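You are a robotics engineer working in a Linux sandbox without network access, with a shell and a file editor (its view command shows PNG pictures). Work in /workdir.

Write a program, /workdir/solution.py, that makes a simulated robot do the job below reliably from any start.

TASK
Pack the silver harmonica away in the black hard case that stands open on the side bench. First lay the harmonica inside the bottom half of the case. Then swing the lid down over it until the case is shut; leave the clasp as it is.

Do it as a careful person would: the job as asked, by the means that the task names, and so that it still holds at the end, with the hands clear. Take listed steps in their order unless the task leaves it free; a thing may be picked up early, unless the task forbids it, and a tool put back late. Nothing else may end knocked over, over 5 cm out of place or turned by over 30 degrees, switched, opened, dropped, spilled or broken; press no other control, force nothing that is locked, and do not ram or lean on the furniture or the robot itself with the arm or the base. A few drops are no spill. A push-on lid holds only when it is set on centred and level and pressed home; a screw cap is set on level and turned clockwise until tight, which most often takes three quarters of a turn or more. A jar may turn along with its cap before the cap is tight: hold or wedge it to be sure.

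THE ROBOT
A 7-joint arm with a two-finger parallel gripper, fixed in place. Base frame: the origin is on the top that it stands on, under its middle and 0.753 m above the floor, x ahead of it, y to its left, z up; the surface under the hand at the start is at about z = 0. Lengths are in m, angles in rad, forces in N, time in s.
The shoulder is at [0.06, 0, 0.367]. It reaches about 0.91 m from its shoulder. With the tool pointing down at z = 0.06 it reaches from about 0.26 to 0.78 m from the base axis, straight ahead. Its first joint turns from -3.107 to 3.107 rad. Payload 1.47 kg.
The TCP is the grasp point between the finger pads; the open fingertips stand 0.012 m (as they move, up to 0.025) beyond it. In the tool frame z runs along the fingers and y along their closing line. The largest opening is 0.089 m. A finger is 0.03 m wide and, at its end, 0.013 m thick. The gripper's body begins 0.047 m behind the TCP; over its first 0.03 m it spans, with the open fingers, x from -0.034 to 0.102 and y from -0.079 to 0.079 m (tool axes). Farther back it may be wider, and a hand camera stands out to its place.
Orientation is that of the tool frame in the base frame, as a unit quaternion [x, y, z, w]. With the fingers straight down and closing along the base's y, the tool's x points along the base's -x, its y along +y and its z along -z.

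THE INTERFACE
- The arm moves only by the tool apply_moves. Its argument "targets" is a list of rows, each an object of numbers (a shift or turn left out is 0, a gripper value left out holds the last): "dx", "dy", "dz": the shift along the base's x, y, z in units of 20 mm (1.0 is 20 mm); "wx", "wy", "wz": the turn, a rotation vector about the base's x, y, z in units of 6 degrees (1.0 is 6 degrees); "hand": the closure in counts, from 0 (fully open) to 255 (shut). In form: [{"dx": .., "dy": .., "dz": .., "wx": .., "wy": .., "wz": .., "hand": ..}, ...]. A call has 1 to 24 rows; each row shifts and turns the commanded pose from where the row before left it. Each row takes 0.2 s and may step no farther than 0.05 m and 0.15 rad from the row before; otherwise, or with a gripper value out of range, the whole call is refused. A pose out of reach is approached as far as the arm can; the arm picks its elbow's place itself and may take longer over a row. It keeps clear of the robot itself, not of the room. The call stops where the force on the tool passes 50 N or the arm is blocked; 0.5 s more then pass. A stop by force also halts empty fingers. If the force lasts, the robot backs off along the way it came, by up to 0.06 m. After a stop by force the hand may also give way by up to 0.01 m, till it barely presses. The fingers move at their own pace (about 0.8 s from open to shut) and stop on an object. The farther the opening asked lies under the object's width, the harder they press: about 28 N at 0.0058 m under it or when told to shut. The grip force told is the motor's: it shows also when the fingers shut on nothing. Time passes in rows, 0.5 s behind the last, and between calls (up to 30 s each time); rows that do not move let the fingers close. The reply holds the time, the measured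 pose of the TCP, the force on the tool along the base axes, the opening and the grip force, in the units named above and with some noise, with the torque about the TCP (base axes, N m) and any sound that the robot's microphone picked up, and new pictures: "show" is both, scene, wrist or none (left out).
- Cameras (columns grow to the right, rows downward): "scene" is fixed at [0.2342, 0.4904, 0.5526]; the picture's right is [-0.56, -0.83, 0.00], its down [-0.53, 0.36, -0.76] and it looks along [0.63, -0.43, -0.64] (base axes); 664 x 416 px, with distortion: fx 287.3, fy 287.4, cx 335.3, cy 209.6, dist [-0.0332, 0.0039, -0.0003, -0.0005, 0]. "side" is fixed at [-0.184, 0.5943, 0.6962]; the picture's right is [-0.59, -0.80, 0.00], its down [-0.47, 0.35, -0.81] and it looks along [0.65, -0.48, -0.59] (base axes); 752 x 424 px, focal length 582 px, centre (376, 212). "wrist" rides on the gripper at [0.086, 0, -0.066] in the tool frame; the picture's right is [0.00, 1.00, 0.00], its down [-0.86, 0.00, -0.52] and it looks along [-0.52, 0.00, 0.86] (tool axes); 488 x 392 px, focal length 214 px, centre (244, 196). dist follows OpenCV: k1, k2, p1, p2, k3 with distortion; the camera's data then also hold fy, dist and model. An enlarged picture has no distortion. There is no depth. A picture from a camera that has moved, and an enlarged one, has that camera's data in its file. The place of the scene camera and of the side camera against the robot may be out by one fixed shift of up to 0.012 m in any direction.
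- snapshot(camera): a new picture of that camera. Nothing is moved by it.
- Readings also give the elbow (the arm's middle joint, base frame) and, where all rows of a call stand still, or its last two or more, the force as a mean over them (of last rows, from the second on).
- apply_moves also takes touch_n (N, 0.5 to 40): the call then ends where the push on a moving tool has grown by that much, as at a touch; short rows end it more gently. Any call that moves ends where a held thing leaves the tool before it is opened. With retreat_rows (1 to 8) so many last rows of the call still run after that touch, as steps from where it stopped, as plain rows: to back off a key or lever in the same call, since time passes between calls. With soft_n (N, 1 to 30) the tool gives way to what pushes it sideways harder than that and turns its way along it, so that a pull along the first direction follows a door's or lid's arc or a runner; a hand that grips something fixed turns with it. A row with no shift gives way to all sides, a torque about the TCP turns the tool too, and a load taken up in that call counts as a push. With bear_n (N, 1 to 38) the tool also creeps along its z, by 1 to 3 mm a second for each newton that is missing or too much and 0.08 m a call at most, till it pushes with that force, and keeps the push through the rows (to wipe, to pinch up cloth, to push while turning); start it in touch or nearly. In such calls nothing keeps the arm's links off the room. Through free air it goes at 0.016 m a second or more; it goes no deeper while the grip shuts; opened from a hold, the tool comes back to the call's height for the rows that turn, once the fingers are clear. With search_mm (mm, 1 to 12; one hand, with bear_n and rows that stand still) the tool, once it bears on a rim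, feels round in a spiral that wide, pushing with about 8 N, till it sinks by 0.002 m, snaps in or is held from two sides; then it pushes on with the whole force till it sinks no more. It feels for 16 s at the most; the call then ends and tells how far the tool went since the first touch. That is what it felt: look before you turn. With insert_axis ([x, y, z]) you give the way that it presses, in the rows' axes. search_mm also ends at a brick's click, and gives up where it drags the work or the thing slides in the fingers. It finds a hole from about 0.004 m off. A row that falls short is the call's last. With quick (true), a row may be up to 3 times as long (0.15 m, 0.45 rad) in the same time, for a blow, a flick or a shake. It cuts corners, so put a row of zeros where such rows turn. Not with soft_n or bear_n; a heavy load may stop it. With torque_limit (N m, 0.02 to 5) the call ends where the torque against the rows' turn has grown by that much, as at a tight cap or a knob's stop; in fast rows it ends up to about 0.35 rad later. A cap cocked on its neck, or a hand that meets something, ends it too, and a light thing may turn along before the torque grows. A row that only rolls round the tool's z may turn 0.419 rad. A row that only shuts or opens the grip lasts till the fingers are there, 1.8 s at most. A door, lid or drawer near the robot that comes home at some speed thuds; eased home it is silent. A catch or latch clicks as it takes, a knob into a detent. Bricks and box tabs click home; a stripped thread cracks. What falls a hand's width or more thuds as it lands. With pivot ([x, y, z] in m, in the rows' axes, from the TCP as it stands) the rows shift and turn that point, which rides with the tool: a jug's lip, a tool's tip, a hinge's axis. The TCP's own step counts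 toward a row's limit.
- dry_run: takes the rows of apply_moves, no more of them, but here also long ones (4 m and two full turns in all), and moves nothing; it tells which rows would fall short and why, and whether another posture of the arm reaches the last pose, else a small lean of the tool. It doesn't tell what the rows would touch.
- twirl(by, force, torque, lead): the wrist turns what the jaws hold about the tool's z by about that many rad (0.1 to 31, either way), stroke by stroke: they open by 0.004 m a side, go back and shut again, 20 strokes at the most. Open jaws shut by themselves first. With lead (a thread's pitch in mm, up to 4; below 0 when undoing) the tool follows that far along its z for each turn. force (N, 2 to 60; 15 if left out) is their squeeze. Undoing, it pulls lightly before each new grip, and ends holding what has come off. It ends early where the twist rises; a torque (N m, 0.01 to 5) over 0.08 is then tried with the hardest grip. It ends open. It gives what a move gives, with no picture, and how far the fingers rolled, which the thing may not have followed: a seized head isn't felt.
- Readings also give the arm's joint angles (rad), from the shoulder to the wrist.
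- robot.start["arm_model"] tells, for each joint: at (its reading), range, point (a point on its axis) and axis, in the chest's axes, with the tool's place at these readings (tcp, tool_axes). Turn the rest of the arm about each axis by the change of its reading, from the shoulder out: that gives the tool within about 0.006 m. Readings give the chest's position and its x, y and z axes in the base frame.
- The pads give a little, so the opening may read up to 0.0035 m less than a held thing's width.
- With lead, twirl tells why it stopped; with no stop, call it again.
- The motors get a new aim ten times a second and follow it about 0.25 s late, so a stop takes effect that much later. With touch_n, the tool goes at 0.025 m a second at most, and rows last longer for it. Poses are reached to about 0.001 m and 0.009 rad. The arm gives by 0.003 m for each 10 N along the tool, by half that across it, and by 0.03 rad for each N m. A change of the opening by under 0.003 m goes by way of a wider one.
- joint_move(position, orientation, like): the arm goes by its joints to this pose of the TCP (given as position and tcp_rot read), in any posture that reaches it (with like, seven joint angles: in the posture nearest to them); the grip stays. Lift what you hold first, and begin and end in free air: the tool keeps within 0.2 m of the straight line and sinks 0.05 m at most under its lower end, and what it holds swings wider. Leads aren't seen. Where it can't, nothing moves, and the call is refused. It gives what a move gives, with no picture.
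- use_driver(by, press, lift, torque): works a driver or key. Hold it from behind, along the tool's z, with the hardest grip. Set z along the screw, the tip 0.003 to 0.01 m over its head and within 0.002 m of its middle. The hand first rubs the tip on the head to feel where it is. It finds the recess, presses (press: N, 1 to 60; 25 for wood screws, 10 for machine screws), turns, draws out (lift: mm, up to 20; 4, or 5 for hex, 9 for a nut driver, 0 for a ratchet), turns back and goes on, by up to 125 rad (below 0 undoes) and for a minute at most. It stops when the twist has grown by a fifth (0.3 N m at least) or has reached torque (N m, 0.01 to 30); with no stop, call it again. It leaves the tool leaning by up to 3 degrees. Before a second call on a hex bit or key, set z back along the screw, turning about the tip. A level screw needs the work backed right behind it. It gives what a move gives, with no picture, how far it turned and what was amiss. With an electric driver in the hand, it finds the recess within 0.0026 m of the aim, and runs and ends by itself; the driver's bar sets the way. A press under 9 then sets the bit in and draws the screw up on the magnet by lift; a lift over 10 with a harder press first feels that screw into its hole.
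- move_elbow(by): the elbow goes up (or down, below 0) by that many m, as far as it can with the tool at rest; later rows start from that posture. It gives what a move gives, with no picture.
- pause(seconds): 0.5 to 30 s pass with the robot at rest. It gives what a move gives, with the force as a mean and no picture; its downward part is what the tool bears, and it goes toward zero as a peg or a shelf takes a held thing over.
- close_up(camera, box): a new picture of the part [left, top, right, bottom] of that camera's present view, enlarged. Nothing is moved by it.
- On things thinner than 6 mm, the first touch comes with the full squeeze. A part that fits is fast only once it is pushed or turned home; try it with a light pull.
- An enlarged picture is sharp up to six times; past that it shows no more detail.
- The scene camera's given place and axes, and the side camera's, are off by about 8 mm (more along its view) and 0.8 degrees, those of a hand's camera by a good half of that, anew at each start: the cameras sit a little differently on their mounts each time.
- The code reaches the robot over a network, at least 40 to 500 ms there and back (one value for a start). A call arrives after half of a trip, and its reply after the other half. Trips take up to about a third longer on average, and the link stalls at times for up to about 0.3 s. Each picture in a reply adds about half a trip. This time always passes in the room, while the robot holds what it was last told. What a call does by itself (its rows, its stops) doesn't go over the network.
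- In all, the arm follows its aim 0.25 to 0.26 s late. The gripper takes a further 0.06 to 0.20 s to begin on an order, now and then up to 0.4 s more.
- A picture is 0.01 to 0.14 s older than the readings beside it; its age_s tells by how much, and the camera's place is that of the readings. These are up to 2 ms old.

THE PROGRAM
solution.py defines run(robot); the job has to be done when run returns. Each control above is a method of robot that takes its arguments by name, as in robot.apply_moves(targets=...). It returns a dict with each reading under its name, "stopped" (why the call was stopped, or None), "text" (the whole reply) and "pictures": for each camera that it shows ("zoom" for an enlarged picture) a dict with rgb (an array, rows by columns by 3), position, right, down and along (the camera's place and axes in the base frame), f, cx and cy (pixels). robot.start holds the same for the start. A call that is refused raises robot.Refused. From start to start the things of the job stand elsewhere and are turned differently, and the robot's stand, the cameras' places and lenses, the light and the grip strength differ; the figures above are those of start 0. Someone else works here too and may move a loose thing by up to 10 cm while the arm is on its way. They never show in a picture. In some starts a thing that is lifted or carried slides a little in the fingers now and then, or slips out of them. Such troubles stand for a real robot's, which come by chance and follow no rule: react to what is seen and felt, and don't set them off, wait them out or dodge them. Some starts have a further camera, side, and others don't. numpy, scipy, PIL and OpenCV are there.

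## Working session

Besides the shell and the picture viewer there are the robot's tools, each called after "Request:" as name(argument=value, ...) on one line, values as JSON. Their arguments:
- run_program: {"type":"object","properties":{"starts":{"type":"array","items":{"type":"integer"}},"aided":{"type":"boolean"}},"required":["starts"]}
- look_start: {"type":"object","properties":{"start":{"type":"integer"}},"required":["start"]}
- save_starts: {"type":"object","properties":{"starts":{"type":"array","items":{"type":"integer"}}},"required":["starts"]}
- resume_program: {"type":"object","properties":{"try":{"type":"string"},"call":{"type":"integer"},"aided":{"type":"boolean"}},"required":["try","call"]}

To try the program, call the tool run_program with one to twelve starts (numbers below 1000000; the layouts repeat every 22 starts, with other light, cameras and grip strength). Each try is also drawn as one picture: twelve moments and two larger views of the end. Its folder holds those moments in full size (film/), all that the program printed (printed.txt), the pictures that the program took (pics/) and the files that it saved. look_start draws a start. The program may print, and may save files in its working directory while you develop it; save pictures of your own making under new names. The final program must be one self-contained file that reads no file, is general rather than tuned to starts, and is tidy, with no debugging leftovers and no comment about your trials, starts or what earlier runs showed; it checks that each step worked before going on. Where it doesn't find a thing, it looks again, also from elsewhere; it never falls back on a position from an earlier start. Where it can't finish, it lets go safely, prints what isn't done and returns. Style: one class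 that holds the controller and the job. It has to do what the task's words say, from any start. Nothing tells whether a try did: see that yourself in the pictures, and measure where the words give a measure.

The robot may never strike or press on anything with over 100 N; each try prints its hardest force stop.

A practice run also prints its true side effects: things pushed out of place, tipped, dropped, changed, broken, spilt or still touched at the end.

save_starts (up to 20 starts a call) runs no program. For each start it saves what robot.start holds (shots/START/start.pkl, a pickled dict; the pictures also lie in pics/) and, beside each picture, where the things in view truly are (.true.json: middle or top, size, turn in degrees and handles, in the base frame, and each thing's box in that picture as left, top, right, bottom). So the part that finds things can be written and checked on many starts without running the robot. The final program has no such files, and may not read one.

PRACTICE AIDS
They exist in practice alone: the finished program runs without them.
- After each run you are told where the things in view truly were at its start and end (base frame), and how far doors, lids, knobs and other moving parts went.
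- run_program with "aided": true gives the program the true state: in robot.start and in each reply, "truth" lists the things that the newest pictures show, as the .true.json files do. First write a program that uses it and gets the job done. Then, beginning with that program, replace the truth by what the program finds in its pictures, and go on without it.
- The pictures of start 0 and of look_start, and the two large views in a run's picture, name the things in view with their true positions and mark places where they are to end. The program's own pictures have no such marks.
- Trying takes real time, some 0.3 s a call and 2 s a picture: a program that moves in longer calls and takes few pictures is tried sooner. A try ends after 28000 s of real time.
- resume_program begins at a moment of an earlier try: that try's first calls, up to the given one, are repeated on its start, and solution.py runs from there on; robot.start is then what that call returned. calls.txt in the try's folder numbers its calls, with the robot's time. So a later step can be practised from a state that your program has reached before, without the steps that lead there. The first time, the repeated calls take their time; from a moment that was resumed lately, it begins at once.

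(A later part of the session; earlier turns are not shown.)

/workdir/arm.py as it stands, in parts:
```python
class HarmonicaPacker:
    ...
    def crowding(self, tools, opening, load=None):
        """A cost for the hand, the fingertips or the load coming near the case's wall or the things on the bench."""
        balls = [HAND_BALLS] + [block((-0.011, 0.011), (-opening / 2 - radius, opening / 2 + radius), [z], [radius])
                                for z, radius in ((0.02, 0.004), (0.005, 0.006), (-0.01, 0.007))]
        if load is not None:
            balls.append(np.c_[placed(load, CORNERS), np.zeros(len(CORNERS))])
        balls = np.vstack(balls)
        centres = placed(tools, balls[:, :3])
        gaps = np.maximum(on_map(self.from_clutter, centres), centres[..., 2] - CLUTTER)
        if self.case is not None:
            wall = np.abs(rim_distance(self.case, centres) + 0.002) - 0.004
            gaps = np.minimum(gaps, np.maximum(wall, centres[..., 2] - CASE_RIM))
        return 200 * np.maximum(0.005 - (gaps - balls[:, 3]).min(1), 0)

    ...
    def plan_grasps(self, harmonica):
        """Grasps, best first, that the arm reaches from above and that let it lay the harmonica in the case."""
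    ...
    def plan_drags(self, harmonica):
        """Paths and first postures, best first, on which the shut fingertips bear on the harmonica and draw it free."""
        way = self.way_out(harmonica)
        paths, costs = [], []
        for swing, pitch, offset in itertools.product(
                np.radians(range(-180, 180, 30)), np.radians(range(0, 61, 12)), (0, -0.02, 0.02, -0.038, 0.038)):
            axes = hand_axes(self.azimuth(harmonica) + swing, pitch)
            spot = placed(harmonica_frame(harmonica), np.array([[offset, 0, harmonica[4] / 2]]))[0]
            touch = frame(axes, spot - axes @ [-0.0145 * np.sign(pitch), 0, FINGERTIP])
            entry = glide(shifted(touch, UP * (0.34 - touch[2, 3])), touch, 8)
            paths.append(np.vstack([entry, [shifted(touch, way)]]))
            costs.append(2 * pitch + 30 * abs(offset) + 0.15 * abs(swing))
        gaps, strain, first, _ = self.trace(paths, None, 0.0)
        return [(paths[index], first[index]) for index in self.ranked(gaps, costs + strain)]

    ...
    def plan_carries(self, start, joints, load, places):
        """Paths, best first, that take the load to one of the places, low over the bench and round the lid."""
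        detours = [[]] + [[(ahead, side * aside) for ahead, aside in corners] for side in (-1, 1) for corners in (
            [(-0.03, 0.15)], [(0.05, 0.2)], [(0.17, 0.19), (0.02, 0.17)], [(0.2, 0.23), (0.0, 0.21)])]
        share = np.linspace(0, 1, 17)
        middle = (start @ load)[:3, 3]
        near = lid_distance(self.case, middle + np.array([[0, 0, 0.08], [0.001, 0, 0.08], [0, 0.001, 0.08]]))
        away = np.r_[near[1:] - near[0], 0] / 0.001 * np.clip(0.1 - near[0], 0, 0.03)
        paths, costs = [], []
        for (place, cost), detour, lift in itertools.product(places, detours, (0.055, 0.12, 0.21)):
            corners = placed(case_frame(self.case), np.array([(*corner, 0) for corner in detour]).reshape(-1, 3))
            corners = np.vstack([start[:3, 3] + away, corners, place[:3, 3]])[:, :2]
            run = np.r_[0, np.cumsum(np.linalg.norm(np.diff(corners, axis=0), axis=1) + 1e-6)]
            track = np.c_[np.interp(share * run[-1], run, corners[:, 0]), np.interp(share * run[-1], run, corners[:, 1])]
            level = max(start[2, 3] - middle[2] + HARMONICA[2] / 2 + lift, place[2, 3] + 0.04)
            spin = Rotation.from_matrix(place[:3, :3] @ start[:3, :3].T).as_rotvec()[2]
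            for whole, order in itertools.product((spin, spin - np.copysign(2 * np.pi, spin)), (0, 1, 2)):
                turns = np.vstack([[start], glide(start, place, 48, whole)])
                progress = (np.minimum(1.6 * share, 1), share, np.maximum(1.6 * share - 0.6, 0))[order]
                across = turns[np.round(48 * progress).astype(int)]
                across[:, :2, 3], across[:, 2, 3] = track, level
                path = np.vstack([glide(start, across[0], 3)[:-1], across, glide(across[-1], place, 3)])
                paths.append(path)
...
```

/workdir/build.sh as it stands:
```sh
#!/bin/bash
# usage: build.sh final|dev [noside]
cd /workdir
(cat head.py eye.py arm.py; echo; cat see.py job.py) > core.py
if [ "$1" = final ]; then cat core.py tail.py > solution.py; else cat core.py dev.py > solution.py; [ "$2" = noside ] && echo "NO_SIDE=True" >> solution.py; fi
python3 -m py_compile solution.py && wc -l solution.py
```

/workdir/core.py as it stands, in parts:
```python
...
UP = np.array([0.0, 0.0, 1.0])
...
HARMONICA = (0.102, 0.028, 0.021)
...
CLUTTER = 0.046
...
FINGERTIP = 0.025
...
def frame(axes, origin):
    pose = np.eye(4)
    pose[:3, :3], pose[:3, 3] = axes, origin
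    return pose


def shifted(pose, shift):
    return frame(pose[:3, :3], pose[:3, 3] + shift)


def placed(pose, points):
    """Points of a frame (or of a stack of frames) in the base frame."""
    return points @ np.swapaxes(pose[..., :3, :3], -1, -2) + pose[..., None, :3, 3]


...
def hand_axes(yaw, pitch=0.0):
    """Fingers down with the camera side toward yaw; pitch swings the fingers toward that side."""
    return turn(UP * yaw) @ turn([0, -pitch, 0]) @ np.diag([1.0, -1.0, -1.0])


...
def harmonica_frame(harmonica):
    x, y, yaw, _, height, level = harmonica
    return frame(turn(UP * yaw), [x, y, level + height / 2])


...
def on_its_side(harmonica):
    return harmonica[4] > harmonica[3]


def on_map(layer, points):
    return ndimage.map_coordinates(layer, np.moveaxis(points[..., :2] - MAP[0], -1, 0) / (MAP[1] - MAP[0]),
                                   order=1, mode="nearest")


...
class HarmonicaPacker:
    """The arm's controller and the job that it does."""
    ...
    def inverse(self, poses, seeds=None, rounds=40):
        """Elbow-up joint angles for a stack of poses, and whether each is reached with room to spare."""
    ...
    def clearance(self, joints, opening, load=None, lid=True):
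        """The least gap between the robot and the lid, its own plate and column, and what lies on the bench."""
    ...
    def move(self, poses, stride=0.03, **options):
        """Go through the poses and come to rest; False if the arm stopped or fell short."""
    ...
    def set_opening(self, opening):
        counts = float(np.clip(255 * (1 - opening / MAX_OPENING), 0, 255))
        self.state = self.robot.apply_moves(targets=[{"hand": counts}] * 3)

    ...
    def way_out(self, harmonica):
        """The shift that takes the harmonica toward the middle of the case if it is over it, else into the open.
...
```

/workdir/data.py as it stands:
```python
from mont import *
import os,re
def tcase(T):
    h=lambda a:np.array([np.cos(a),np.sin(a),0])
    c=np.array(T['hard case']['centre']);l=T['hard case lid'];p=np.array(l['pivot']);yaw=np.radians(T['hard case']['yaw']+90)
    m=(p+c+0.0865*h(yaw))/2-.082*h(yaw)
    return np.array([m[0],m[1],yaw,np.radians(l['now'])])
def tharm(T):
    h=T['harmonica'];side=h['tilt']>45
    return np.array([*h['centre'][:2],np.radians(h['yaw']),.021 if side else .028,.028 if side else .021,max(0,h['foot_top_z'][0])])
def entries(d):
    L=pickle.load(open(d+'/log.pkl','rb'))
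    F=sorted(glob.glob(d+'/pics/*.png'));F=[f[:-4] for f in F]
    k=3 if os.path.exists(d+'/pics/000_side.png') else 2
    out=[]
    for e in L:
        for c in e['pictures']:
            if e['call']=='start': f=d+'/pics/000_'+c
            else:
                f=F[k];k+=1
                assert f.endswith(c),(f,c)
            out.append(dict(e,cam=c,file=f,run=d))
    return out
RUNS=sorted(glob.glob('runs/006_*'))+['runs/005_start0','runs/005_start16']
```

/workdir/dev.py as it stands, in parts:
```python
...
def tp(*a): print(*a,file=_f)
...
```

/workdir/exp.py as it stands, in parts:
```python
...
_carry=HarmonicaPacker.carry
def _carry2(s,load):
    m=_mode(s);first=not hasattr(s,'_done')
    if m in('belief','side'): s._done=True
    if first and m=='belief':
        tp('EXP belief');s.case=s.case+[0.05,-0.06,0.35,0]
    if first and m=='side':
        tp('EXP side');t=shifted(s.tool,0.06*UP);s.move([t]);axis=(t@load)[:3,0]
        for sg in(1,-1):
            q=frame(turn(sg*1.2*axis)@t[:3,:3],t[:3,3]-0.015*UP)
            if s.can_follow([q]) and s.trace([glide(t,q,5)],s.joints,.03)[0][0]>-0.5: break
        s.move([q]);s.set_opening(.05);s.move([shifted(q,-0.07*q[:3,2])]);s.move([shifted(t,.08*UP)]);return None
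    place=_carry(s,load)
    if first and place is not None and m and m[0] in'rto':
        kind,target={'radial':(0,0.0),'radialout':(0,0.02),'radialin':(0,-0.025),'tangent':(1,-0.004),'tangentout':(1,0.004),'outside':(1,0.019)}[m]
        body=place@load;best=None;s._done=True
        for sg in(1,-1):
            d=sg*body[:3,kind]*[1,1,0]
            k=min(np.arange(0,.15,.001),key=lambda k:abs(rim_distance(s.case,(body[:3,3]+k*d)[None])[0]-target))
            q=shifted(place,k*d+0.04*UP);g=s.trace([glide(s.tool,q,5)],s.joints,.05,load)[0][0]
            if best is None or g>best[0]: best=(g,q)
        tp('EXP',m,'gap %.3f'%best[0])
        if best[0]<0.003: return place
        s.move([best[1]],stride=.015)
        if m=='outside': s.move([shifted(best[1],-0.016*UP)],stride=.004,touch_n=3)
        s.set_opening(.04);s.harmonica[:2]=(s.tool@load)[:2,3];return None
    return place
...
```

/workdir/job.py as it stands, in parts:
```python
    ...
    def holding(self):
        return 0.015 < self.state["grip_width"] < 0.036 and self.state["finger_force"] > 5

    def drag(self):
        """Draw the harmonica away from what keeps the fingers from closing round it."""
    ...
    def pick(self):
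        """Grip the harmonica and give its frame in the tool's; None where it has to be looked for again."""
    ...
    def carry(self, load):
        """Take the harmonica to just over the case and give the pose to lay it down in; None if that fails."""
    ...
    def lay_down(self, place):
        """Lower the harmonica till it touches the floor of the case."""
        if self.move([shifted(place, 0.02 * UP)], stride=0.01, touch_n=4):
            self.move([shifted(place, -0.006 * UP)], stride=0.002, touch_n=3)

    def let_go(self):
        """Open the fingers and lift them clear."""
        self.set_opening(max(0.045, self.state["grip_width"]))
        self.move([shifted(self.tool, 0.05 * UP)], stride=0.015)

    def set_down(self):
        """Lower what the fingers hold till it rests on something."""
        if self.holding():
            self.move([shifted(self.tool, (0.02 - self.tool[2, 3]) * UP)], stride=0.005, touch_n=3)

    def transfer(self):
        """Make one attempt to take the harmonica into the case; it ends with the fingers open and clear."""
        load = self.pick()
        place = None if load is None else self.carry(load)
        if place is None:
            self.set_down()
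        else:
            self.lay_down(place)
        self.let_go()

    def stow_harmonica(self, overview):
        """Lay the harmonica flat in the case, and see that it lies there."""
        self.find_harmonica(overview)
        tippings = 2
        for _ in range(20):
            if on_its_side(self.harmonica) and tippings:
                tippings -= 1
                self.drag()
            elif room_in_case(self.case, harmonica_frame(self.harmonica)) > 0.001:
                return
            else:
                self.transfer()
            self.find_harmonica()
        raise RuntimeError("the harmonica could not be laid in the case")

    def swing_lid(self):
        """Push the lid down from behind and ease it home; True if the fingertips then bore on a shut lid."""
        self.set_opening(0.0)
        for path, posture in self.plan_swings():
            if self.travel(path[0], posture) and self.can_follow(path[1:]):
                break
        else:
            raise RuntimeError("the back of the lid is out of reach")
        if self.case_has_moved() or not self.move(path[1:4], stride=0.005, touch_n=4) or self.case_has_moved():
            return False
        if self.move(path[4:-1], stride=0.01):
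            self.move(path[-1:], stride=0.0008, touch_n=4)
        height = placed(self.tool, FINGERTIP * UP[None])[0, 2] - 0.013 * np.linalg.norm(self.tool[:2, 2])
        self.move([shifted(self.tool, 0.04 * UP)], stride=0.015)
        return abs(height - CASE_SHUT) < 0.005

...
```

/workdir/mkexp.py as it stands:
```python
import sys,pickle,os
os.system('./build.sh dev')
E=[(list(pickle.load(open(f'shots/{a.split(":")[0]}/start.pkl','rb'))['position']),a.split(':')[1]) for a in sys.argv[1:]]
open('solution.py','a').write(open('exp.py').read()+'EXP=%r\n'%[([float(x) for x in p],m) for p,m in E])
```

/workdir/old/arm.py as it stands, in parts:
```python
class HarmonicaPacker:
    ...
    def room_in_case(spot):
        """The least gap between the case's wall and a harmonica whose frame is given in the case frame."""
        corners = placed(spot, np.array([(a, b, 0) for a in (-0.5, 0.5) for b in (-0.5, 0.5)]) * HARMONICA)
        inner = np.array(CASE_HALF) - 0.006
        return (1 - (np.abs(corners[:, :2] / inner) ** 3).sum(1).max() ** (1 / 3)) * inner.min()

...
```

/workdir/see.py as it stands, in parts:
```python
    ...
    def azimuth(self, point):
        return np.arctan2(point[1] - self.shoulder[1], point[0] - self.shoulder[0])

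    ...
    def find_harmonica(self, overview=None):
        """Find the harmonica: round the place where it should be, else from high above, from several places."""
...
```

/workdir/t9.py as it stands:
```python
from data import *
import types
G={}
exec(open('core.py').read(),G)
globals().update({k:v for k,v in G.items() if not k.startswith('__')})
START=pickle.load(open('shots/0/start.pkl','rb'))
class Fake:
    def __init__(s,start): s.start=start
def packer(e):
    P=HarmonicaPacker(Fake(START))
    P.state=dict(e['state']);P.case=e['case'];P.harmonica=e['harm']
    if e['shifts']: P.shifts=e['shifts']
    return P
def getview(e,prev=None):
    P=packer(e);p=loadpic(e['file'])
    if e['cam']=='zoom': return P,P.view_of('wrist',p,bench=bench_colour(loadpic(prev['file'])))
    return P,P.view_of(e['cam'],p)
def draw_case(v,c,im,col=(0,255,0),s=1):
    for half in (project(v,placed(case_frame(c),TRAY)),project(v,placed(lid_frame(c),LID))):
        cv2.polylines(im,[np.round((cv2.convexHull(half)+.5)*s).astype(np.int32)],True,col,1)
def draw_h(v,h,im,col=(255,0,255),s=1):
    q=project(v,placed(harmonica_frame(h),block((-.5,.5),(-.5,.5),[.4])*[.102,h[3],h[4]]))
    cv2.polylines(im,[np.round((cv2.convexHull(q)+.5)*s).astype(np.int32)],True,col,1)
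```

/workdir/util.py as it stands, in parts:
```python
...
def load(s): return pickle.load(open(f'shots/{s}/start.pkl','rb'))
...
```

```bash
cd /workdir && grep -v "^[0-9]*   pic\|agree\|follow_case" runs/011_start10/trace.txt | awk '/EXP/{f=1} f' | cut -c1-150 | tail -14; cat > t16.py <<'EOF'
exec(open('/workdir/t9.py').read())
np.set_printoptions(precision=2,suppress=True,linewidth=200)
L=pickle.load(open('runs/011_start10/log.pkl','rb'));M=[e for e in L if e['tag']=='map'][-1]
P=HarmonicaPacker(Fake(load(10)));P.from_edge=M['edge'].astype(float);P.from_clutter=M['clutter'].astype(float)
P.case=np.array([0.3,0.343,np.radians(75),np.pi/2]);P.harmonica=h=np.array([.159,.204,np.radians(-62),.021,.028,0])
print(P.way_out(h),P.model['range'].T)
for sw in (120,150,180,210,240):
  for pitch in (24,36,48,60):
    axes=hand_axes(P.azimuth(h)+np.radians(sw),np.radians(pitch))
    spot=placed(harmonica_frame(h),np.array([[.038,0,.014]]))[0]
    touch=frame(axes,spot-axes@[-.0145,0,FINGERTIP])
    j,ok=P.inverse(np.array([touch,shifted(touch,UP*(.34-touch[2,3]))]));print(sw,pitch,ok,P.clearance(j,0.).round(3)*1000,j[0])
EOF
python3 t16.py
```

```text
51 drag apply t101 [0.1891, 0.29, 0.0691] F [0.7, 0.7, -0.1] w 0.0 [1.1, 0.2, 0.0, 2.8, -0.0, 0.2, 0.0]
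>> drag None C [0.2999, 0.3465, 1.3103, 1.5528] H [0.19, 0.2908, 2.0505, 0.021, 0.028, 0.0]
52 inspect apply t104 [0.1889, 0.2912, 0.2701] F [0.1, 1.3, -0.5] w 0.0 [1.1, -0.5, 0.0, 2.6, 0.0, 1.0, -0.0]
53 inspect joint t105 [0.1983, 0.3102, 0.2599] F [-0.3, 0.7, -0.1] w 0.0 [1.1, -0.4, 0.0, 2.6, 0.0, 0.9, -0.0]
54 inspect apply t106 [0.1995, 0.3095, 0.2597] F [0.1, -0.1, 1.0] w 0.0 [1.1, -0.4, 0.0, 2.6, 0.0, 0.9, -0.0]
   TRUE H [0.159, 0.204, 0.014] -62.0 90 C [0.3, 0.343, 0.01] -15.0
   fit sight_harmonica ([0.1529, 0.204, 2.0806, 0.028, 0.021, 0.0], 0.695)
   rails sight_harmonica ([0.1557, 0.206, 2.0423, 0.021, 0.028, 0.0], 0.967)
   fit sight_harmonica ([0.3893, 0.1147, 0.9786, 0.028, 0.021, 0.0], 0.657)
>> sight_harmonica ([0.1557, 0.206, 2.0423, 0.021, 0.028, 0.0], [0.3893, 0.1147, 0.9786, 0.028, 0.021, 0.0]) C [0.2999, 0.3465, 1.3103, 1.5528] H [0.1
   fit inspect ([0.1539, 0.2029, 2.0982, 0.028, 0.021, 0.0], 0.321)
   rails inspect ([0.1566, 0.204, 2.0463, 0.021, 0.028, 0.0], 0.999)
>> inspect True C [0.2999, 0.3465, 1.3103, 1.5528] H [0.1566, 0.204, 2.0463, 0.021, 0.028, 0.0] room -0.1358
57 start apply t111 [0.1992, 0.3091, 0.2696] F [0.1, 0.0, -0.5] w 0.0 [1.1, -0.4, 0.0, 2.6, 0.0, 0.9, -0.0]
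[0.02 0.01 0.  ] [[-3.05 -2.02 -3.05 -0.05 -3.05 -1.66 -3.05]
 [ 3.05  2.06  3.05  3.16  3.05  3.11  3.05]]
120 24 [False  True] [26. 84.] [ 0.81  0.18  0.02  2.86  0.62  0.5  -2.99]
120 36 [False  True] [ 29. 100.] [ 0.66  0.31  0.02  2.69  0.51  0.74 -3.02]
120 48 [False  True] [ 32. 113.] [ 0.57  0.48  0.02  2.51  0.45  0.97 -3.04]
120 60 [False  True] [ 23. 116.] [ 0.5   0.66  0.02  2.32  0.41  1.19 -3.05]
150 24 [False  True] [13. 64.] [ 0.89  0.21  0.01  2.81  0.24  0.54 -3.06]
150 36 [False  True] [27. 92.] [ 0.83  0.35  0.01  2.61  0.2   0.8  -3.08]
150 48 [False  True] [ 31. 115.] [ 0.8   0.52  0.01  2.4   0.17  1.05 -3.08]
150 60 [False False] [ 23. 119.] [ 0.77  0.71  0.01  2.19  0.16  1.29 -3.09]
180 24 [False False] [-12.  60.] [ 1.    0.21 -0.    2.8  -0.09  0.55  3.11]
180 36 [False False] [-3. 90.] [ 1.02  0.36 -0.    2.6  -0.08  0.82  3.11]
180 48 [False False] [ 11. 116.] [ 1.04  0.53 -0.    2.38 -0.07  1.07  3.12]
180 60 [False False] [ -9. 120.] [ 1.05  0.72 -0.    2.16 -0.06  1.31  3.12]
210 24 [False  True] [-15.  74.] [ 1.1   0.19 -0.02  2.83 -0.44  0.52  3.01]
210 36 [False  True] [-20.  96.] [ 1.21  0.33 -0.02  2.65 -0.37  0.77  3.04]
210 48 [False  True] [-16. 114.] [ 1.28  0.5  -0.02  2.45 -0.32  1.01  3.05]
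210 60 [False  True] [ -5. 117.] [ 1.32  0.68 -0.02  2.25 -0.3   1.24  3.06]
240 24 [ True  True] [-15.  63.] [ 1.15  0.17 -0.02  2.89 -0.89  0.47  2.97]
240 36 [False  True] [-20.  76.] [ 1.35  0.28 -0.03  2.76 -0.74  0.69  3.02]
240 48 [False  True] [-29.  88.] [ 1.49  0.44 -0.03  2.6  -0.64  0.91  3.05]
240 60 [False  True] [-31.  98.] [ 1.59  0.62 -0.03  2.42 -0.57  1.12  3.06]
```

```bash
cd /workdir && grep "^[0-9]* drag\|TRUE" runs/011_start10/trace.txt | tail -10 | cut -c1-130; python3 - <<'EOF'
def sub(f,a,b):
    s=open(f).read();assert s.count(a)==1,(f,a,s.count(a));open(f,'w').write(s.replace(a,b))
sub('/workdir/arm.py',"np.radians(range(0, 61, 12)), (0, -0.02","np.radians(range(-36, 61, 12)), (0, -0.02")
sub('/workdir/arm.py',"costs.append(2 * pitch + 30 * abs(offset) + 0.15","costs.append(2 * abs(pitch) + 30 * abs(offset) + 0.15")
EOF
./build.sh dev; sed -i '/^for sw in/,$d' t16.py; cat >> t16.py <<'EOF'
import time;t=time.time();D=P.plan_drags(h);print(len(D),time.time()-t,[(d[0][-2][:3,3],d[1]) for d in D[:2]])
t=time.time();print(next(P.plan_grasps(h),None),time.time()-t)
EOF
python3 t16.py
```

```text
   TRUE H [0.297, 0.349, 0.132] -61.0 0 C [0.3, 0.343, 0.01] -15.0
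   TRUE H [0.297, 0.349, 0.132] -61.0 0 C [0.3, 0.343, 0.01] -15.0
   TRUE H [0.194, 0.289, 0.014] -62.0 90 C [0.3, 0.343, 0.01] -15.0
45 drag joint t90 [0.1898, 0.2908, 0.3041] F [-0.5, 0.3, 0.1] w 0.0449 [1.2, -0.5, 0.0, 2.6, -0.0, 1.1, 0.0]
46 drag apply t91 [0.1898, 0.2909, 0.3043] F [-0.5, -0.7, -0.2] w 0.0449 [1.2, -0.5, -0.0, 2.6, 0.0, 1.1, 0.0]
48 drag apply t93 [0.1905, 0.2912, 0.304] F [-0.1, 0.5, 0.4] w 0.0 [1.2, -0.5, -0.0, 2.6, -0.0, 1.1, 0.0]
49 drag apply t95 [0.1899, 0.2904, 0.0835] F [-0.8, 0.9, 0.7] w 0.0 [1.1, 0.1, 0.0, 2.8, -0.0, 0.2, 0.0]
50 drag apply t99 [0.1889, 0.2906, 0.0387] F [0.1, -0.6, 0.6] w 0.0 [1.1, 0.3, 0.0, 2.7, -0.0, 0.0, 0.0]
51 drag apply t101 [0.1891, 0.29, 0.0691] F [0.7, 0.7, -0.1] w 0.0 [1.1, 0.2, 0.0, 2.8, -0.0, 0.2, 0.0]
   TRUE H [0.159, 0.204, 0.014] -62.0 90 C [0.3, 0.343, 0.01] -15.0
1178 solution.py
[0.02 0.01 0.  ] [[-3.05 -2.02 -3.05 -0.05 -3.05 -1.66 -3.05]
 [ 3.05  2.06  3.05  3.16  3.05  3.11  3.05]]
17 1.4019196033477783 [(array([0.17, 0.19, 0.06]), array([ 0.67, -0.43, -0.01,  2.55,  0.33,  1.57,  0.49])), (array([0.17, 0.19, 0.06]), array([ 0.78, -0.64, -0.01,  2.66,  0.26,  1.45,  0.62]))]
None 3.6435961723327637
```

```bash
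cd /workdir && python3 - <<'EOF'
def sub(f,a,b):
    s=open(f).read();assert s.count(a)==1,(f,a,s.count(a));open(f,'w').write(s.replace(a,b))
sub('exp.py',"if m in('belief','side'): s._done=True","if m in('belief','side','high'): s._done=True")
sub('exp.py',"    place=_carry(s,load)\n","""    if first and m=='high':
        tp('EXP high');s.move([shifted(s.tool,0.125*UP)]);s.set_opening(.05);return None
    place=_carry(s,load)
    if first and m=='highin' and place is not None:
        s._done=True;tp('EXP highin');s.move([shifted(place,0.12*UP)]);s.set_opening(.05);return None
""")
EOF
python3 mkexp.py 10:tangentout 11:high 3:highin
```

```text
1178 solution.py
```

Request:
run_program(starts=[10,11,3], aided=true)

```text
start 10: the program ran to its end; ended at 204 s after 110 calls; force stops 0; side effects: none; picture: runs/012_start10/film.png
truly, at the start (base frame, m): harmonica middle [0.481, 0.634, 0.011], turned -155.0 degrees; hard case middle [0.3, 0.343, 0.01], turned -15.0 degrees; hard case lid middle [0.326, 0.441, 0.103], turned to 90.0 degrees (shut 0.0, open 110.0); hard case clasp middle [0.293, 0.255, 0.023], slid to 0.016 (shut 0.0, open 0.016)
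truly, at the end (base frame, m): harmonica middle [0.299, 0.348, 0.017], turned -75.0 degrees; hard case middle [0.3, 0.343, 0.01], turned -15.0 degrees; hard case lid middle [0.301, 0.346, 0.034], turned to -0.0 degrees (shut 0.0, open 110.0); hard case clasp middle [0.294, 0.255, 0.023], slid to 0.016 (shut 0.0, open 0.016); recorder power switch middle [0.407, 0.111, 0.033], slid to 0.0 (shut 0.0, open 0.011); record button middle [0.439, 0.113, 0.032], slid to -0.0 (shut 0.0, open 0.002); recorder phantom power button middle [0.425, 0.092, 0.032], slid to -0.0 (shut 0.0, open 0.002); clap pad middle [0.525, 0.232, 0.035], slid to -0.0 (shut 0.0, open 0.002); play button middle [0.411, 0.071, 0.032], slid to -0.0 (shut 0.0, open 0.002); hat pad middle [0.56, 0.261, 0.035], slid to -0.0 (shut 0.0, open 0.002); field recorder middle [0.445, 0.078, 0.015], turned -124.0 degrees; headphone plug middle [0.313, 0.016, 0.006], turned 45.0 degrees; start button middle [0.56, 0.171, 0.034], slid to -0.0 (shut 0.0, open 0.002)
truly, parts that move: hard case lid turns from 0 (shut) to 110 (open) degrees: 90 at the start, -0 to 90 on the way, -0 at the end; hard case clasp slides from 0 (shut) to 16 (open) mm: 16 at the start, 16 to 16 on the way, 16 at the end; recorder power switch slides from 0 (shut) to 11 (open) mm: 0 at the start, 0 to 0 on the way, 0 at the end; record button slides from 0 (shut) to 2 (open) mm: -0 at the start, -0 to -0 on the way, -0 at the end; recorder phantom power button slides from 0 (shut) to 2 (open) mm: -0 at the start, -0 to -0 on the way, -0 at the end; clap pad slides from 0 (shut) to 2 (open) mm: -0 at the start, -0 to -0 on the way, -0 at the end; play button slides from 0 (shut) to 2 (open) mm: -0 at the start, -0 to -0 on the way, -0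 at the end; hat pad slides from 0 (shut) to 2 (open) mm: -0 at the start, -0 to -0 on the way, -0 at the end
The harmonica is in the case, and the lid is shut.

start 11: the program ran to its end; ended at 362 s after 189 calls; force stops 0; side effects: none; picture: runs/012_start11/film.png
truly, at the start (base frame, m): harmonica middle [0.474, 0.423, 0.011], turned 58.0 degrees; hard case middle [0.234, 0.253, 0.01], turned 32.0 degrees; hard case lid middle [0.18, 0.339, 0.103], turned to 90.0 degrees (shut 0.0, open 110.0); clap pad middle [0.489, 0.197, 0.035], slid to -0.0 (shut 0.0, open 0.002); hat pad middle [0.525, 0.226, 0.035], slid to -0.0 (shut 0.0, open 0.002); hard case clasp middle [0.293, 0.188, 0.023], slid to 0.016 (shut 0.0, open 0.016); start button middle [0.525, 0.135, 0.034], slid to -0.0 (shut 0.0, open 0.002); record button middle [0.403, 0.077, 0.032], slid to -0.0 (shut 0.0, open 0.002); tempo knob middle [0.556, 0.158, 0.039], turned to 135.0 degrees (shut 0.0, open 270.0); snare pad middle [0.561, 0.255, 0.035], slid to -0.0 (shut 0.0, open 0.002); recorder phantom power button middle [0.389, 0.056, 0.032], slid to -0.0 (shut 0.0, open 0.002); play button middle [0.375, 0.036, 0.032], slid to -0.0 (shut 0.0, open 0.002); drum machine middle [0.566, 0.212, 0.017], turned -141.0 degrees; kick pad middle [0.597, 0.284, 0.035], slid to -0.0 (shut 0.0, open 0.002); field recorder middle [0.41, 0.043, 0.015], turned -124.0 degrees
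truly, at the end (base frame, m): harmonica middle [0.227, 0.26, 0.017], turned -29.0 degrees; hard case middle [0.234, 0.253, 0.01], turned 32.0 degrees; hard case lid middle [0.232, 0.255, 0.034], turned to -0.0 degrees (shut 0.0, open 110.0); hard case clasp middle [0.293, 0.188, 0.023], slid to 0.016 (shut 0.0, open 0.016); recorder power switch middle [0.371, 0.076, 0.033], slid to 0.0 (shut 0.0, open 0.011); clap pad middle [0.489, 0.197, 0.035], slid to -0.0 (shut 0.0, open 0.002); record button middle [0.403, 0.077, 0.032], slid to -0.0 (shut 0.0, open 0.002); recorder phantom power button middle [0.389, 0.056, 0.032], slid to -0.0 (shut 0.0, open 0.002); hat pad middle [0.525, 0.226, 0.035], slid to -0.0 (shut 0.0, open 0.002); play button middle [0.375, 0.036, 0.032], slid to -0.0 (shut 0.0, open 0.002); snare pad middle [0.561, 0.255, 0.035], slid to -0.0 (shut 0.0, open 0.002); start button middle [0.525, 0.135, 0.034], slid to -0.0 (shut 0.0, open 0.002); field recorder middle [0.41, 0.043, 0.015], turned -124.0 degrees; tempo knob middle [0.556, 0.158, 0.039], turned to 135.0 degrees (shut 0.0, open 270.0); drum machine middle [0.566, 0.212, 0.017], turned -141.0 degrees; headphone plug middle [0.278, -0.019, 0.006], turned 45.0 degrees
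truly, parts that move: hard case lid turns from 0 (shut) to 110 (open) degrees: 90 at the start, -0 to 90 on the way, -0 at the end; clap pad slides from 0 (shut) to 2 (open) mm: -0 at the start, -0 to -0 on the way, -0 at the end; hat pad slides from 0 (shut) to 2 (open) mm: -0 at the start, -0 to -0 on the way, -0 at the end; hard case clasp slides from 0 (shut) to 16 (open) mm: 16 at the start, 16 to 16 on the way, 16 at the end; start button slides from 0 (shut) to 2 (open) mm: -0 at the start, -0 to -0 on the way, -0 at the end; record button slides from 0 (shut) to 2 (open) mm: -0 at the start, -0 to -0 on the way, -0 at the end; tempo knob turns from 0 (shut) to 270 (open) degrees: 135 at the start, 135 to 135 on the way, 135 at the end; snare pad slides from 0 (shut) to 2 (open) mm: -0 at the start, -0 to -0 on the way, -0 at the end
The harmonica is in the case, and the lid is shut.

start 3: the program ran to its end; ended at 113 s after 65 calls; force stops 0; side effects: harmonica was dropped, not set down; picture: runs/012_start3/film.png
truly, at the start (base frame, m): harmonica middle [0.371, 0.377, 0.011], turned -56.0 degrees; hard case middle [0.296, 0.234, 0.01], turned 40.0 degrees; hard case lid middle [0.231, 0.31, 0.103], turned to 90.0 degrees (shut 0.0, open 110.0); hat pad middle [0.525, 0.226, 0.035], slid to -0.0 (shut 0.0, open 0.002); clap pad middle [0.489, 0.197, 0.035], slid to -0.0 (shut 0.0, open 0.002); snare pad middle [0.561, 0.255, 0.035], slid to -0.0 (shut 0.0, open 0.002); hard case clasp middle [0.365, 0.177, 0.023], slid to 0.016 (shut 0.0, open 0.016); kick pad middle [0.597, 0.284, 0.035], slid to -0.0 (shut 0.0, open 0.002); tempo knob middle [0.556, 0.158, 0.039], turned to 135.0 degrees (shut 0.0, open 270.0);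 drum machine middle [0.566, 0.212, 0.017], turned -141.0 degrees; start button middle [0.525, 0.135, 0.034], slid to -0.0 (shut 0.0, open 0.002); orange usb stick middle [0.602, 0.373, 0.004], turned -135.0 degrees; record button middle [0.403, 0.077, 0.032], slid to -0.0 (shut 0.0, open 0.002); recorder power switch middle [0.371, 0.076, 0.033], slid to 0.0 (shut 0.0, open 0.011); recorder phantom power button middle [0.389, 0.056, 0.032], slid to -0.0 (shut 0.0, open 0.002); yellow jack plug middle [0.684, 0.405, 0.007], turned -174.0 degrees
truly, at the end (base frame, m): harmonica middle [0.3, 0.237, 0.017], turned -33.0 degrees; hard case middle [0.296, 0.234, 0.01], turned 40.0 degrees; hard case lid middle [0.294, 0.236, 0.034], turned to -0.0 degrees (shut 0.0, open 110.0); hard case clasp middle [0.365, 0.177, 0.023], slid to 0.016 (shut 0.0, open 0.016); clap pad middle [0.489, 0.197, 0.035], slid to -0.0 (shut 0.0, open 0.002); recorder power switch middle [0.371, 0.076, 0.033], slid to 0.0 (shut 0.0, open 0.011); hat pad middle [0.525, 0.226, 0.035], slid to -0.0 (shut 0.0, open 0.002); record button middle [0.403, 0.077, 0.032], slid to -0.0 (shut 0.0, open 0.002); recorder phantom power button middle [0.389, 0.056, 0.032], slid to -0.0 (shut 0.0, open 0.002); snare pad middle [0.561, 0.255, 0.035], slid to -0.0 (shut 0.0, open 0.002); start button middle [0.525, 0.135, 0.034], slid to -0.0 (shut 0.0, open 0.002); play button middle [0.375, 0.036, 0.032], slid to -0.0 (shut 0.0, open 0.002); tempo knob middle [0.556, 0.158, 0.039], turned to 135.0 degrees (shut 0.0, open 270.0); field recorder middle [0.41, 0.043, 0.015], turned -124.0 degrees; drum machine middle [0.566, 0.212, 0.017], turned -141.0 degrees; kick pad middle [0.597, 0.284, 0.035], slid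 to -0.0 (shut 0.0, open 0.002)
truly, parts that move: hard case lid turns from 0 (shut) to 110 (open) degrees: 90 at the start, -0 to 90 on the way, -0 at the end; hat pad slides from 0 (shut) to 2 (open) mm: -0 at the start, -0 to -0 on the way, -0 at the end; clap pad slides from 0 (shut) to 2 (open) mm: -0 at the start, -0 to -0 on the way, -0 at the end; snare pad slides from 0 (shut) to 2 (open) mm: -0 at the start, -0 to -0 on the way, -0 at the end; hard case clasp slides from 0 (shut) to 16 (open) mm: 16 at the start, 16 to 16 on the way, 16 at the end; kick pad slides from 0 (shut) to 2 (open) mm: -0 at the start, -0 to -0 on the way, -0 at the end; tempo knob turns from 0 (shut) to 270 (open) degrees: 135 at the start, 135 to 135 on the way, 135 at the end; start button slides from 0 (shut) to 2 (open) mm: -0 at the start, -0 to -0 on the way, -0 at the end
The harmonica is in the case, and the lid is shut.
```

```bash
cd /workdir && cat > e.sh <<'EOF'
python3 ev2.py "$@" | sed 's/stopped in row [0-9]*: the force on the tool changed[^}]*/touch/g; s/stopped in row [0-9]*: the held thing left[^}]*/slip/g; s/{carry slip} \[carry None\]/SLIP/g; s/\[watch_harmonica False\] \[pick None\]/MISS/g; s/{drag touch} \[drag None\]/DRAG/g; s/ R[a-z]\.[4-6][0-9]//g' | cut -c1-700
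EOF
chmod +x e.sh; ./e.sh runs/012*; grep "^[0-9]* drag\|TRUE\|grasp" runs/012_start10/trace.txt | uniq | sed -n '7,32p' | cut -c1-110
```

```text
012_start10 i.96 w.98 w.15 MISS i.95 w.91 w.95 <EXP tangentout gap 0.044> i.94 w.98 w.99 i.98 room19 lid-0.0221
012_start11 i.99 w.98 w.98 <EXP high> {start heard: thud} i.99 w.98 w.99 SLIP i.98 w.98 w.98 SLIP i.98 w.98 w.98 SLIP i.97 w.94 w.97 SLIP i.96 w.90 w.97 SLIP i.96 w.88 w.97 i.92 room16 lid-0.0399
012_start3 i.94 w.93 w.96 <EXP highin> i.93 room15 {swing_lid heard: thud touch} lid-0.0469
   TRUE H [0.485, 0.359, 0.064] 155.0 0 C [0.3, 0.343, 0.01] -15.0
   TRUE H [0.297, 0.34, 0.065] 105.0 0 C [0.3, 0.343, 0.01] -15.0
   TRUE H [0.297, 0.34, 0.065] 104.0 0 C [0.3, 0.343, 0.01] -15.0
   TRUE H [0.173, 0.304, 0.011] 110.0 180 C [0.3, 0.343, 0.01] -15.0
   grasp [0.0, 0.0, 0.0, 0.0] crowd 0.00
   TRUE H [0.173, 0.304, 0.011] 110.0 180 C [0.3, 0.343, 0.01] -15.0
   TRUE H [0.234, 0.327, 0.066] -37.0 180 C [0.3, 0.343, 0.01] -15.0
   TRUE H [0.297, 0.347, 0.066] -75.0 180 C [0.3, 0.343, 0.01] -15.0
   TRUE H [0.299, 0.348, 0.017] -75.0 180 C [0.3, 0.343, 0.01] -15.0
```

```bash
cd /workdir && for d in 012_start11 010_start20; do grep -B3 "left the tool" runs/$d/trace.txt | grep "^[0-9]* \(pick\|carry\)" | awk '{printf "%s %s %s%s%s w%s %s | ", $1,$4,$5,$6,$7,$13,($21=="stopped"? "row"$24:"")} /left the tool/{print ""}'; done; sed -n 1,3p runs/012_start11/calls.txt
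```

```text
45 t79 [0.4747,0.4223,0.0294] w0.0527  | 46 t81 [0.4746,0.4222,0.0292] w0.0281  | 48 t87 [0.427,0.3686,0.0848] w0.0 row12: | 
65 t119 [0.4518,0.4012,0.0271] w0.0517  | 66 t121 [0.4519,0.4011,0.0273] w0.0283  | 68 t126 [0.4175,0.3612,0.0823] w0.0 row8: | 
86 t160 [0.4542,0.4013,0.0295] w0.0515  | 87 t162 [0.4542,0.4013,0.0296] w0.028  | 89 t169 [0.3745,0.3484,0.0826] w0.0 row15: | 
107 t199 [0.4039,0.3721,0.0275] w0.0516  | 108 t201 [0.4039,0.3721,0.0276] w0.028  | 110 t208 [0.3645,0.3064,0.0824] w0.0 row10: | 
128 t242 [0.392,0.3565,0.0282] w0.052  | 129 t244 [0.3918,0.3566,0.0282] w0.0281  | 131 t250 [0.3724,0.343,0.0839] w0.0 row7: | 
23 t45 [0.4912,0.6002,0.0313] w0.0516  | 24 t47 [0.4913,0.6002,0.0314] w0.0279  | 26 t54 [0.4759,0.5821,0.0856] w0.0 row8: | 
43 t88 [0.5004,0.6037,0.0331] w0.0518  | 44 t90 [0.4999,0.6028,0.0326] w0.0282  | 46 t97 [0.4777,0.5776,0.0876] w0.0 row8: | 
64 t134 [0.4861,0.5994,0.0306] w0.052  | 65 t136 [0.4862,0.5994,0.0307] w0.0281  | 67 t144 [0.473,0.583,0.0858] w0.0 row8: | 
84 t179 [0.4853,0.6008,0.031] w0.0511  | 85 t181 [0.4856,0.601,0.0312] w0.0277  | 87 t188 [0.4575,0.5628,0.0868] w0.0001 row11: | 
105 t225 [0.4808,0.5857,0.032] w0.0515  | 106 t227 [0.4808,0.5857,0.0321] w0.0277  | 108 t233 [0.4641,0.5672,0.0884] w0.0001 row7: | 
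154 t319 [0.2858,0.4176,0.0432] w0.0516  | 155 t320 [0.2858,0.4177,0.0432] w0.0281  | 157 t326 [0.28,0.3973,0.082] w0.0 row8: | 
1 4.0 s apply_moves
2 7.3 s joint_move
3 8.6 s apply_moves
```

```bash
cd /workdir && python3 - <<'EOF'
def sub(f,a,b):
    s=open(f).read();assert s.count(a)==1,(f,a,s.count(a));open(f,'w').write(s.replace(a,b))
sub('job.py','''        """Lower the harmonica till it touches the floor of the case."""
        if self.move([shifted(place, 0.02 * UP)], stride=0.01, touch_n=4):
            self.move([shifted(place, -0.006 * UP)], stride=0.002, touch_n=3)
''','''        """Lower the harmonica till it touches the case; False if it fell out of the fingers on the way."""
        if self.move([shifted(place, 0.02 * UP)], stride=0.01, touch_n=4):
            self.move([shifted(place, -0.006 * UP)], stride=0.002, touch_n=3)
        return self.holding()
''')
s=open('job.py').read()
a=s.index('    def transfer');b=s.index('    def swing_lid')
s=s[:a]+'''    def transfer(self):
        """Make one attempt to take the harmonica into the case; True if the hand laid it down there."""
        load = self.pick()
        place = None if load is None else self.carry(load)
        laid = place is not None and self.lay_down(place)
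        if not laid:
            self.set_down()
        self.let_go()
        return laid

    def stow_harmonica(self, overview):
        """Lay the harmonica flat in the case, and see that it lies there; one that fell in is laid down again."""
        self.find_harmonica(overview)
        laid, tippings = False, 2
        for _ in range(24):
            if on_its_side(self.harmonica) and tippings:
                tippings -= 1
                self.drag()
            else:
                laid = self.transfer()
            self.find_harmonica()
            if (laid and room_in_case(self.case, harmonica_frame(self.harmonica)) > 0.001
                    and not (on_its_side(self.harmonica) and tippings)):
                return
        raise RuntimeError("the harmonica could not be laid in the case")

'''+s[b:]
open('job.py','w').write(s)
sub('arm.py','(0.055, 0.12, 0.21)','(0.04, 0.06, 0.12, 0.21)')
sub('arm.py','level = max(start[2, 3] - middle[2] + HARMONICA[2] / 2 + lift, place[2, 3] + 0.04)','level = max(start[2, 3] + lift, place[2, 3] + 0.03)')
sub('arm.py','gaps = np.maximum(on_map(self.from_clutter, centres), centres[..., 2] - CLUTTER)','gaps = np.maximum(on_map(self.from_clutter, centres) - 0.003, centres[..., 2] - CLUTTER)')
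open('exp.py','a').write('''
_run=run
def run(robot):
    if not robot.start.get('pictures') or len(robot.start['pictures'])<2:
        class R:
            def __getattr__(s,n): return getattr(robot,n)
        r=R();r.start=dict(robot.start,pictures={c:robot.snapshot(camera=c)['pictures'][c] for c in('scene','side','wrist')})
        _fh2=HarmonicaPacker.find_harmonica
        def fh(s,overview=None):
            if overview is not None: s.harmonica=np.array([*GUESS,0,.028,.021,0])
            return _fh2(s)
        HarmonicaPacker.find_harmonica=fh
        robot=r
    _run(robot)
GUESS=(0.19,0.27)
''')
EOF
python3 mkexp.py; sed -n '36,46p;52,57p' runs/011_start10/calls.txt | tr '\n' ';'
```

```text
1180 solution.py
36 72.3 s apply_moves;37 73.7 s apply_moves;38 75.1 s apply_moves;39 77.0 s apply_moves;40 79.4 s apply_moves;41 82.5 s joint_move;42 83.7 s apply_moves;43 83.9 s snapshot;44 86.5 s close_up;45 89.5 s joint_move;46 90.7 s apply_moves;52 103.8 s apply_moves;53 104.7 s joint_move;54 106.0 s apply_moves;55 106.1 s snapshot;56 108.5 s close_up;57 111.4 s apply_moves;
```

Request:
resume_program(try="011_start10", call=54, aided=true)

```text
start 10: the program crashed; ended at 106 s after 3 calls; force stops 0; side effects: none; picture: runs/013_start10/film.png
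truly, at the start (base frame, m): harmonica middle [0.481, 0.634, 0.011], turned -155.0 degrees; hard case middle [0.3, 0.343, 0.01], turned -15.0 degrees; hard case lid middle [0.326, 0.441, 0.103], turned to 90.0 degrees (shut 0.0, open 110.0); hard case clasp middle [0.293, 0.255, 0.023], slid to 0.016 (shut 0.0, open 0.016)
truly, at the end (base frame, m): harmonica middle [0.154, 0.205, 0.014], turned -61.0 degrees; hard case middle [0.3, 0.343, 0.01], turned -15.0 degrees; hard case lid middle [0.326, 0.441, 0.103], turned to 90.0 degrees (shut 0.0, open 110.0); hard case clasp middle [0.293, 0.255, 0.023], slid to 0.016 (shut 0.0, open 0.016); recorder power switch middle [0.407, 0.111, 0.033], slid to 0.0 (shut 0.0, open 0.011); record button middle [0.439, 0.113, 0.032], slid to -0.0 (shut 0.0, open 0.002); recorder phantom power button middle [0.425, 0.092, 0.032], slid to -0.0 (shut 0.0, open 0.002); play button middle [0.411, 0.071, 0.032], slid to -0.0 (shut 0.0, open 0.002); clap pad middle [0.525, 0.232, 0.035], slid to -0.0 (shut 0.0, open 0.002); headphone plug middle [0.313, 0.016, 0.006], turned 45.0 degrees; field recorder middle [0.445, 0.078, 0.015], turned -124.0 degrees; hat pad middle [0.56, 0.261, 0.035], slid to -0.0 (shut 0.0, open 0.002); start button middle [0.56, 0.171, 0.034], slid to -0.0 (shut 0.0, open 0.002)
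truly, parts that move: hard case lid turns from 0 (shut) to 110 (open) degrees: 90 at the start, 90 to 90 on the way, 90 at the end; hard case clasp slides from 0 (shut) to 16 (open) mm: 16 at the start, 16 to 16 on the way, 16 at the end; recorder power switch slides from 0 (shut) to 11 (open) mm: 0 at the start, 0 to 0 on the way, 0 at the end; record button slides from 0 (shut) to 2 (open) mm: -0 at the start, -0 to -0 on the way, -0 at the end; recorder phantom power button slides from 0 (shut) to 2 (open) mm: -0 at the start, -0 to -0 on the way, -0 at the end; clap pad slides from 0 (shut) to 2 (open) mm: -0 at the start, -0 to -0 on the way, -0 at the end; play button slides from 0 (shut) to 2 (open) mm: -0 at the start, -0 to -0 on the way, -0 at the end; hat pad slides from 0 (shut) to 2 (open) mm: -0 at the start, -0 to -0 on the way, -0 at the end
Traceback (most recent call last):
  File "solution.py", line 1236, in run
    _run(robot)
    ~~~~^^^^^^^
  File "solution.py", line 1177, in run
    _spy=Spy(robot);P=HarmonicaPacker(_spy);_spy.P=P
  File "solution.py", line 1108, in __init__
    s.r=r;s.start=r.start;s.Refused=r.Refused;s.n=0;s.tag='start';s.last=r.start;s.P=None
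                                    ^^^^^^^^^
  File "solution.py", line 1228, in __getattr__
    def __getattr__(s,n): return getattr(robot,n)
                                 ~~~~~~~^^^^^^^^^
  File "solution.py", line 1228, in __getattr__
    def __getattr__(s,n): return getattr(robot,n)
                                 ~~~~~~~^^^^^^^^^
  File "solution.py", line 1228, in __getattr__
    def __getattr__(s,n): return getattr(robot,n)
                                 ~~~~~~~^^^^^^^^^
RecursionError: maximum recursion depth exceeded
```

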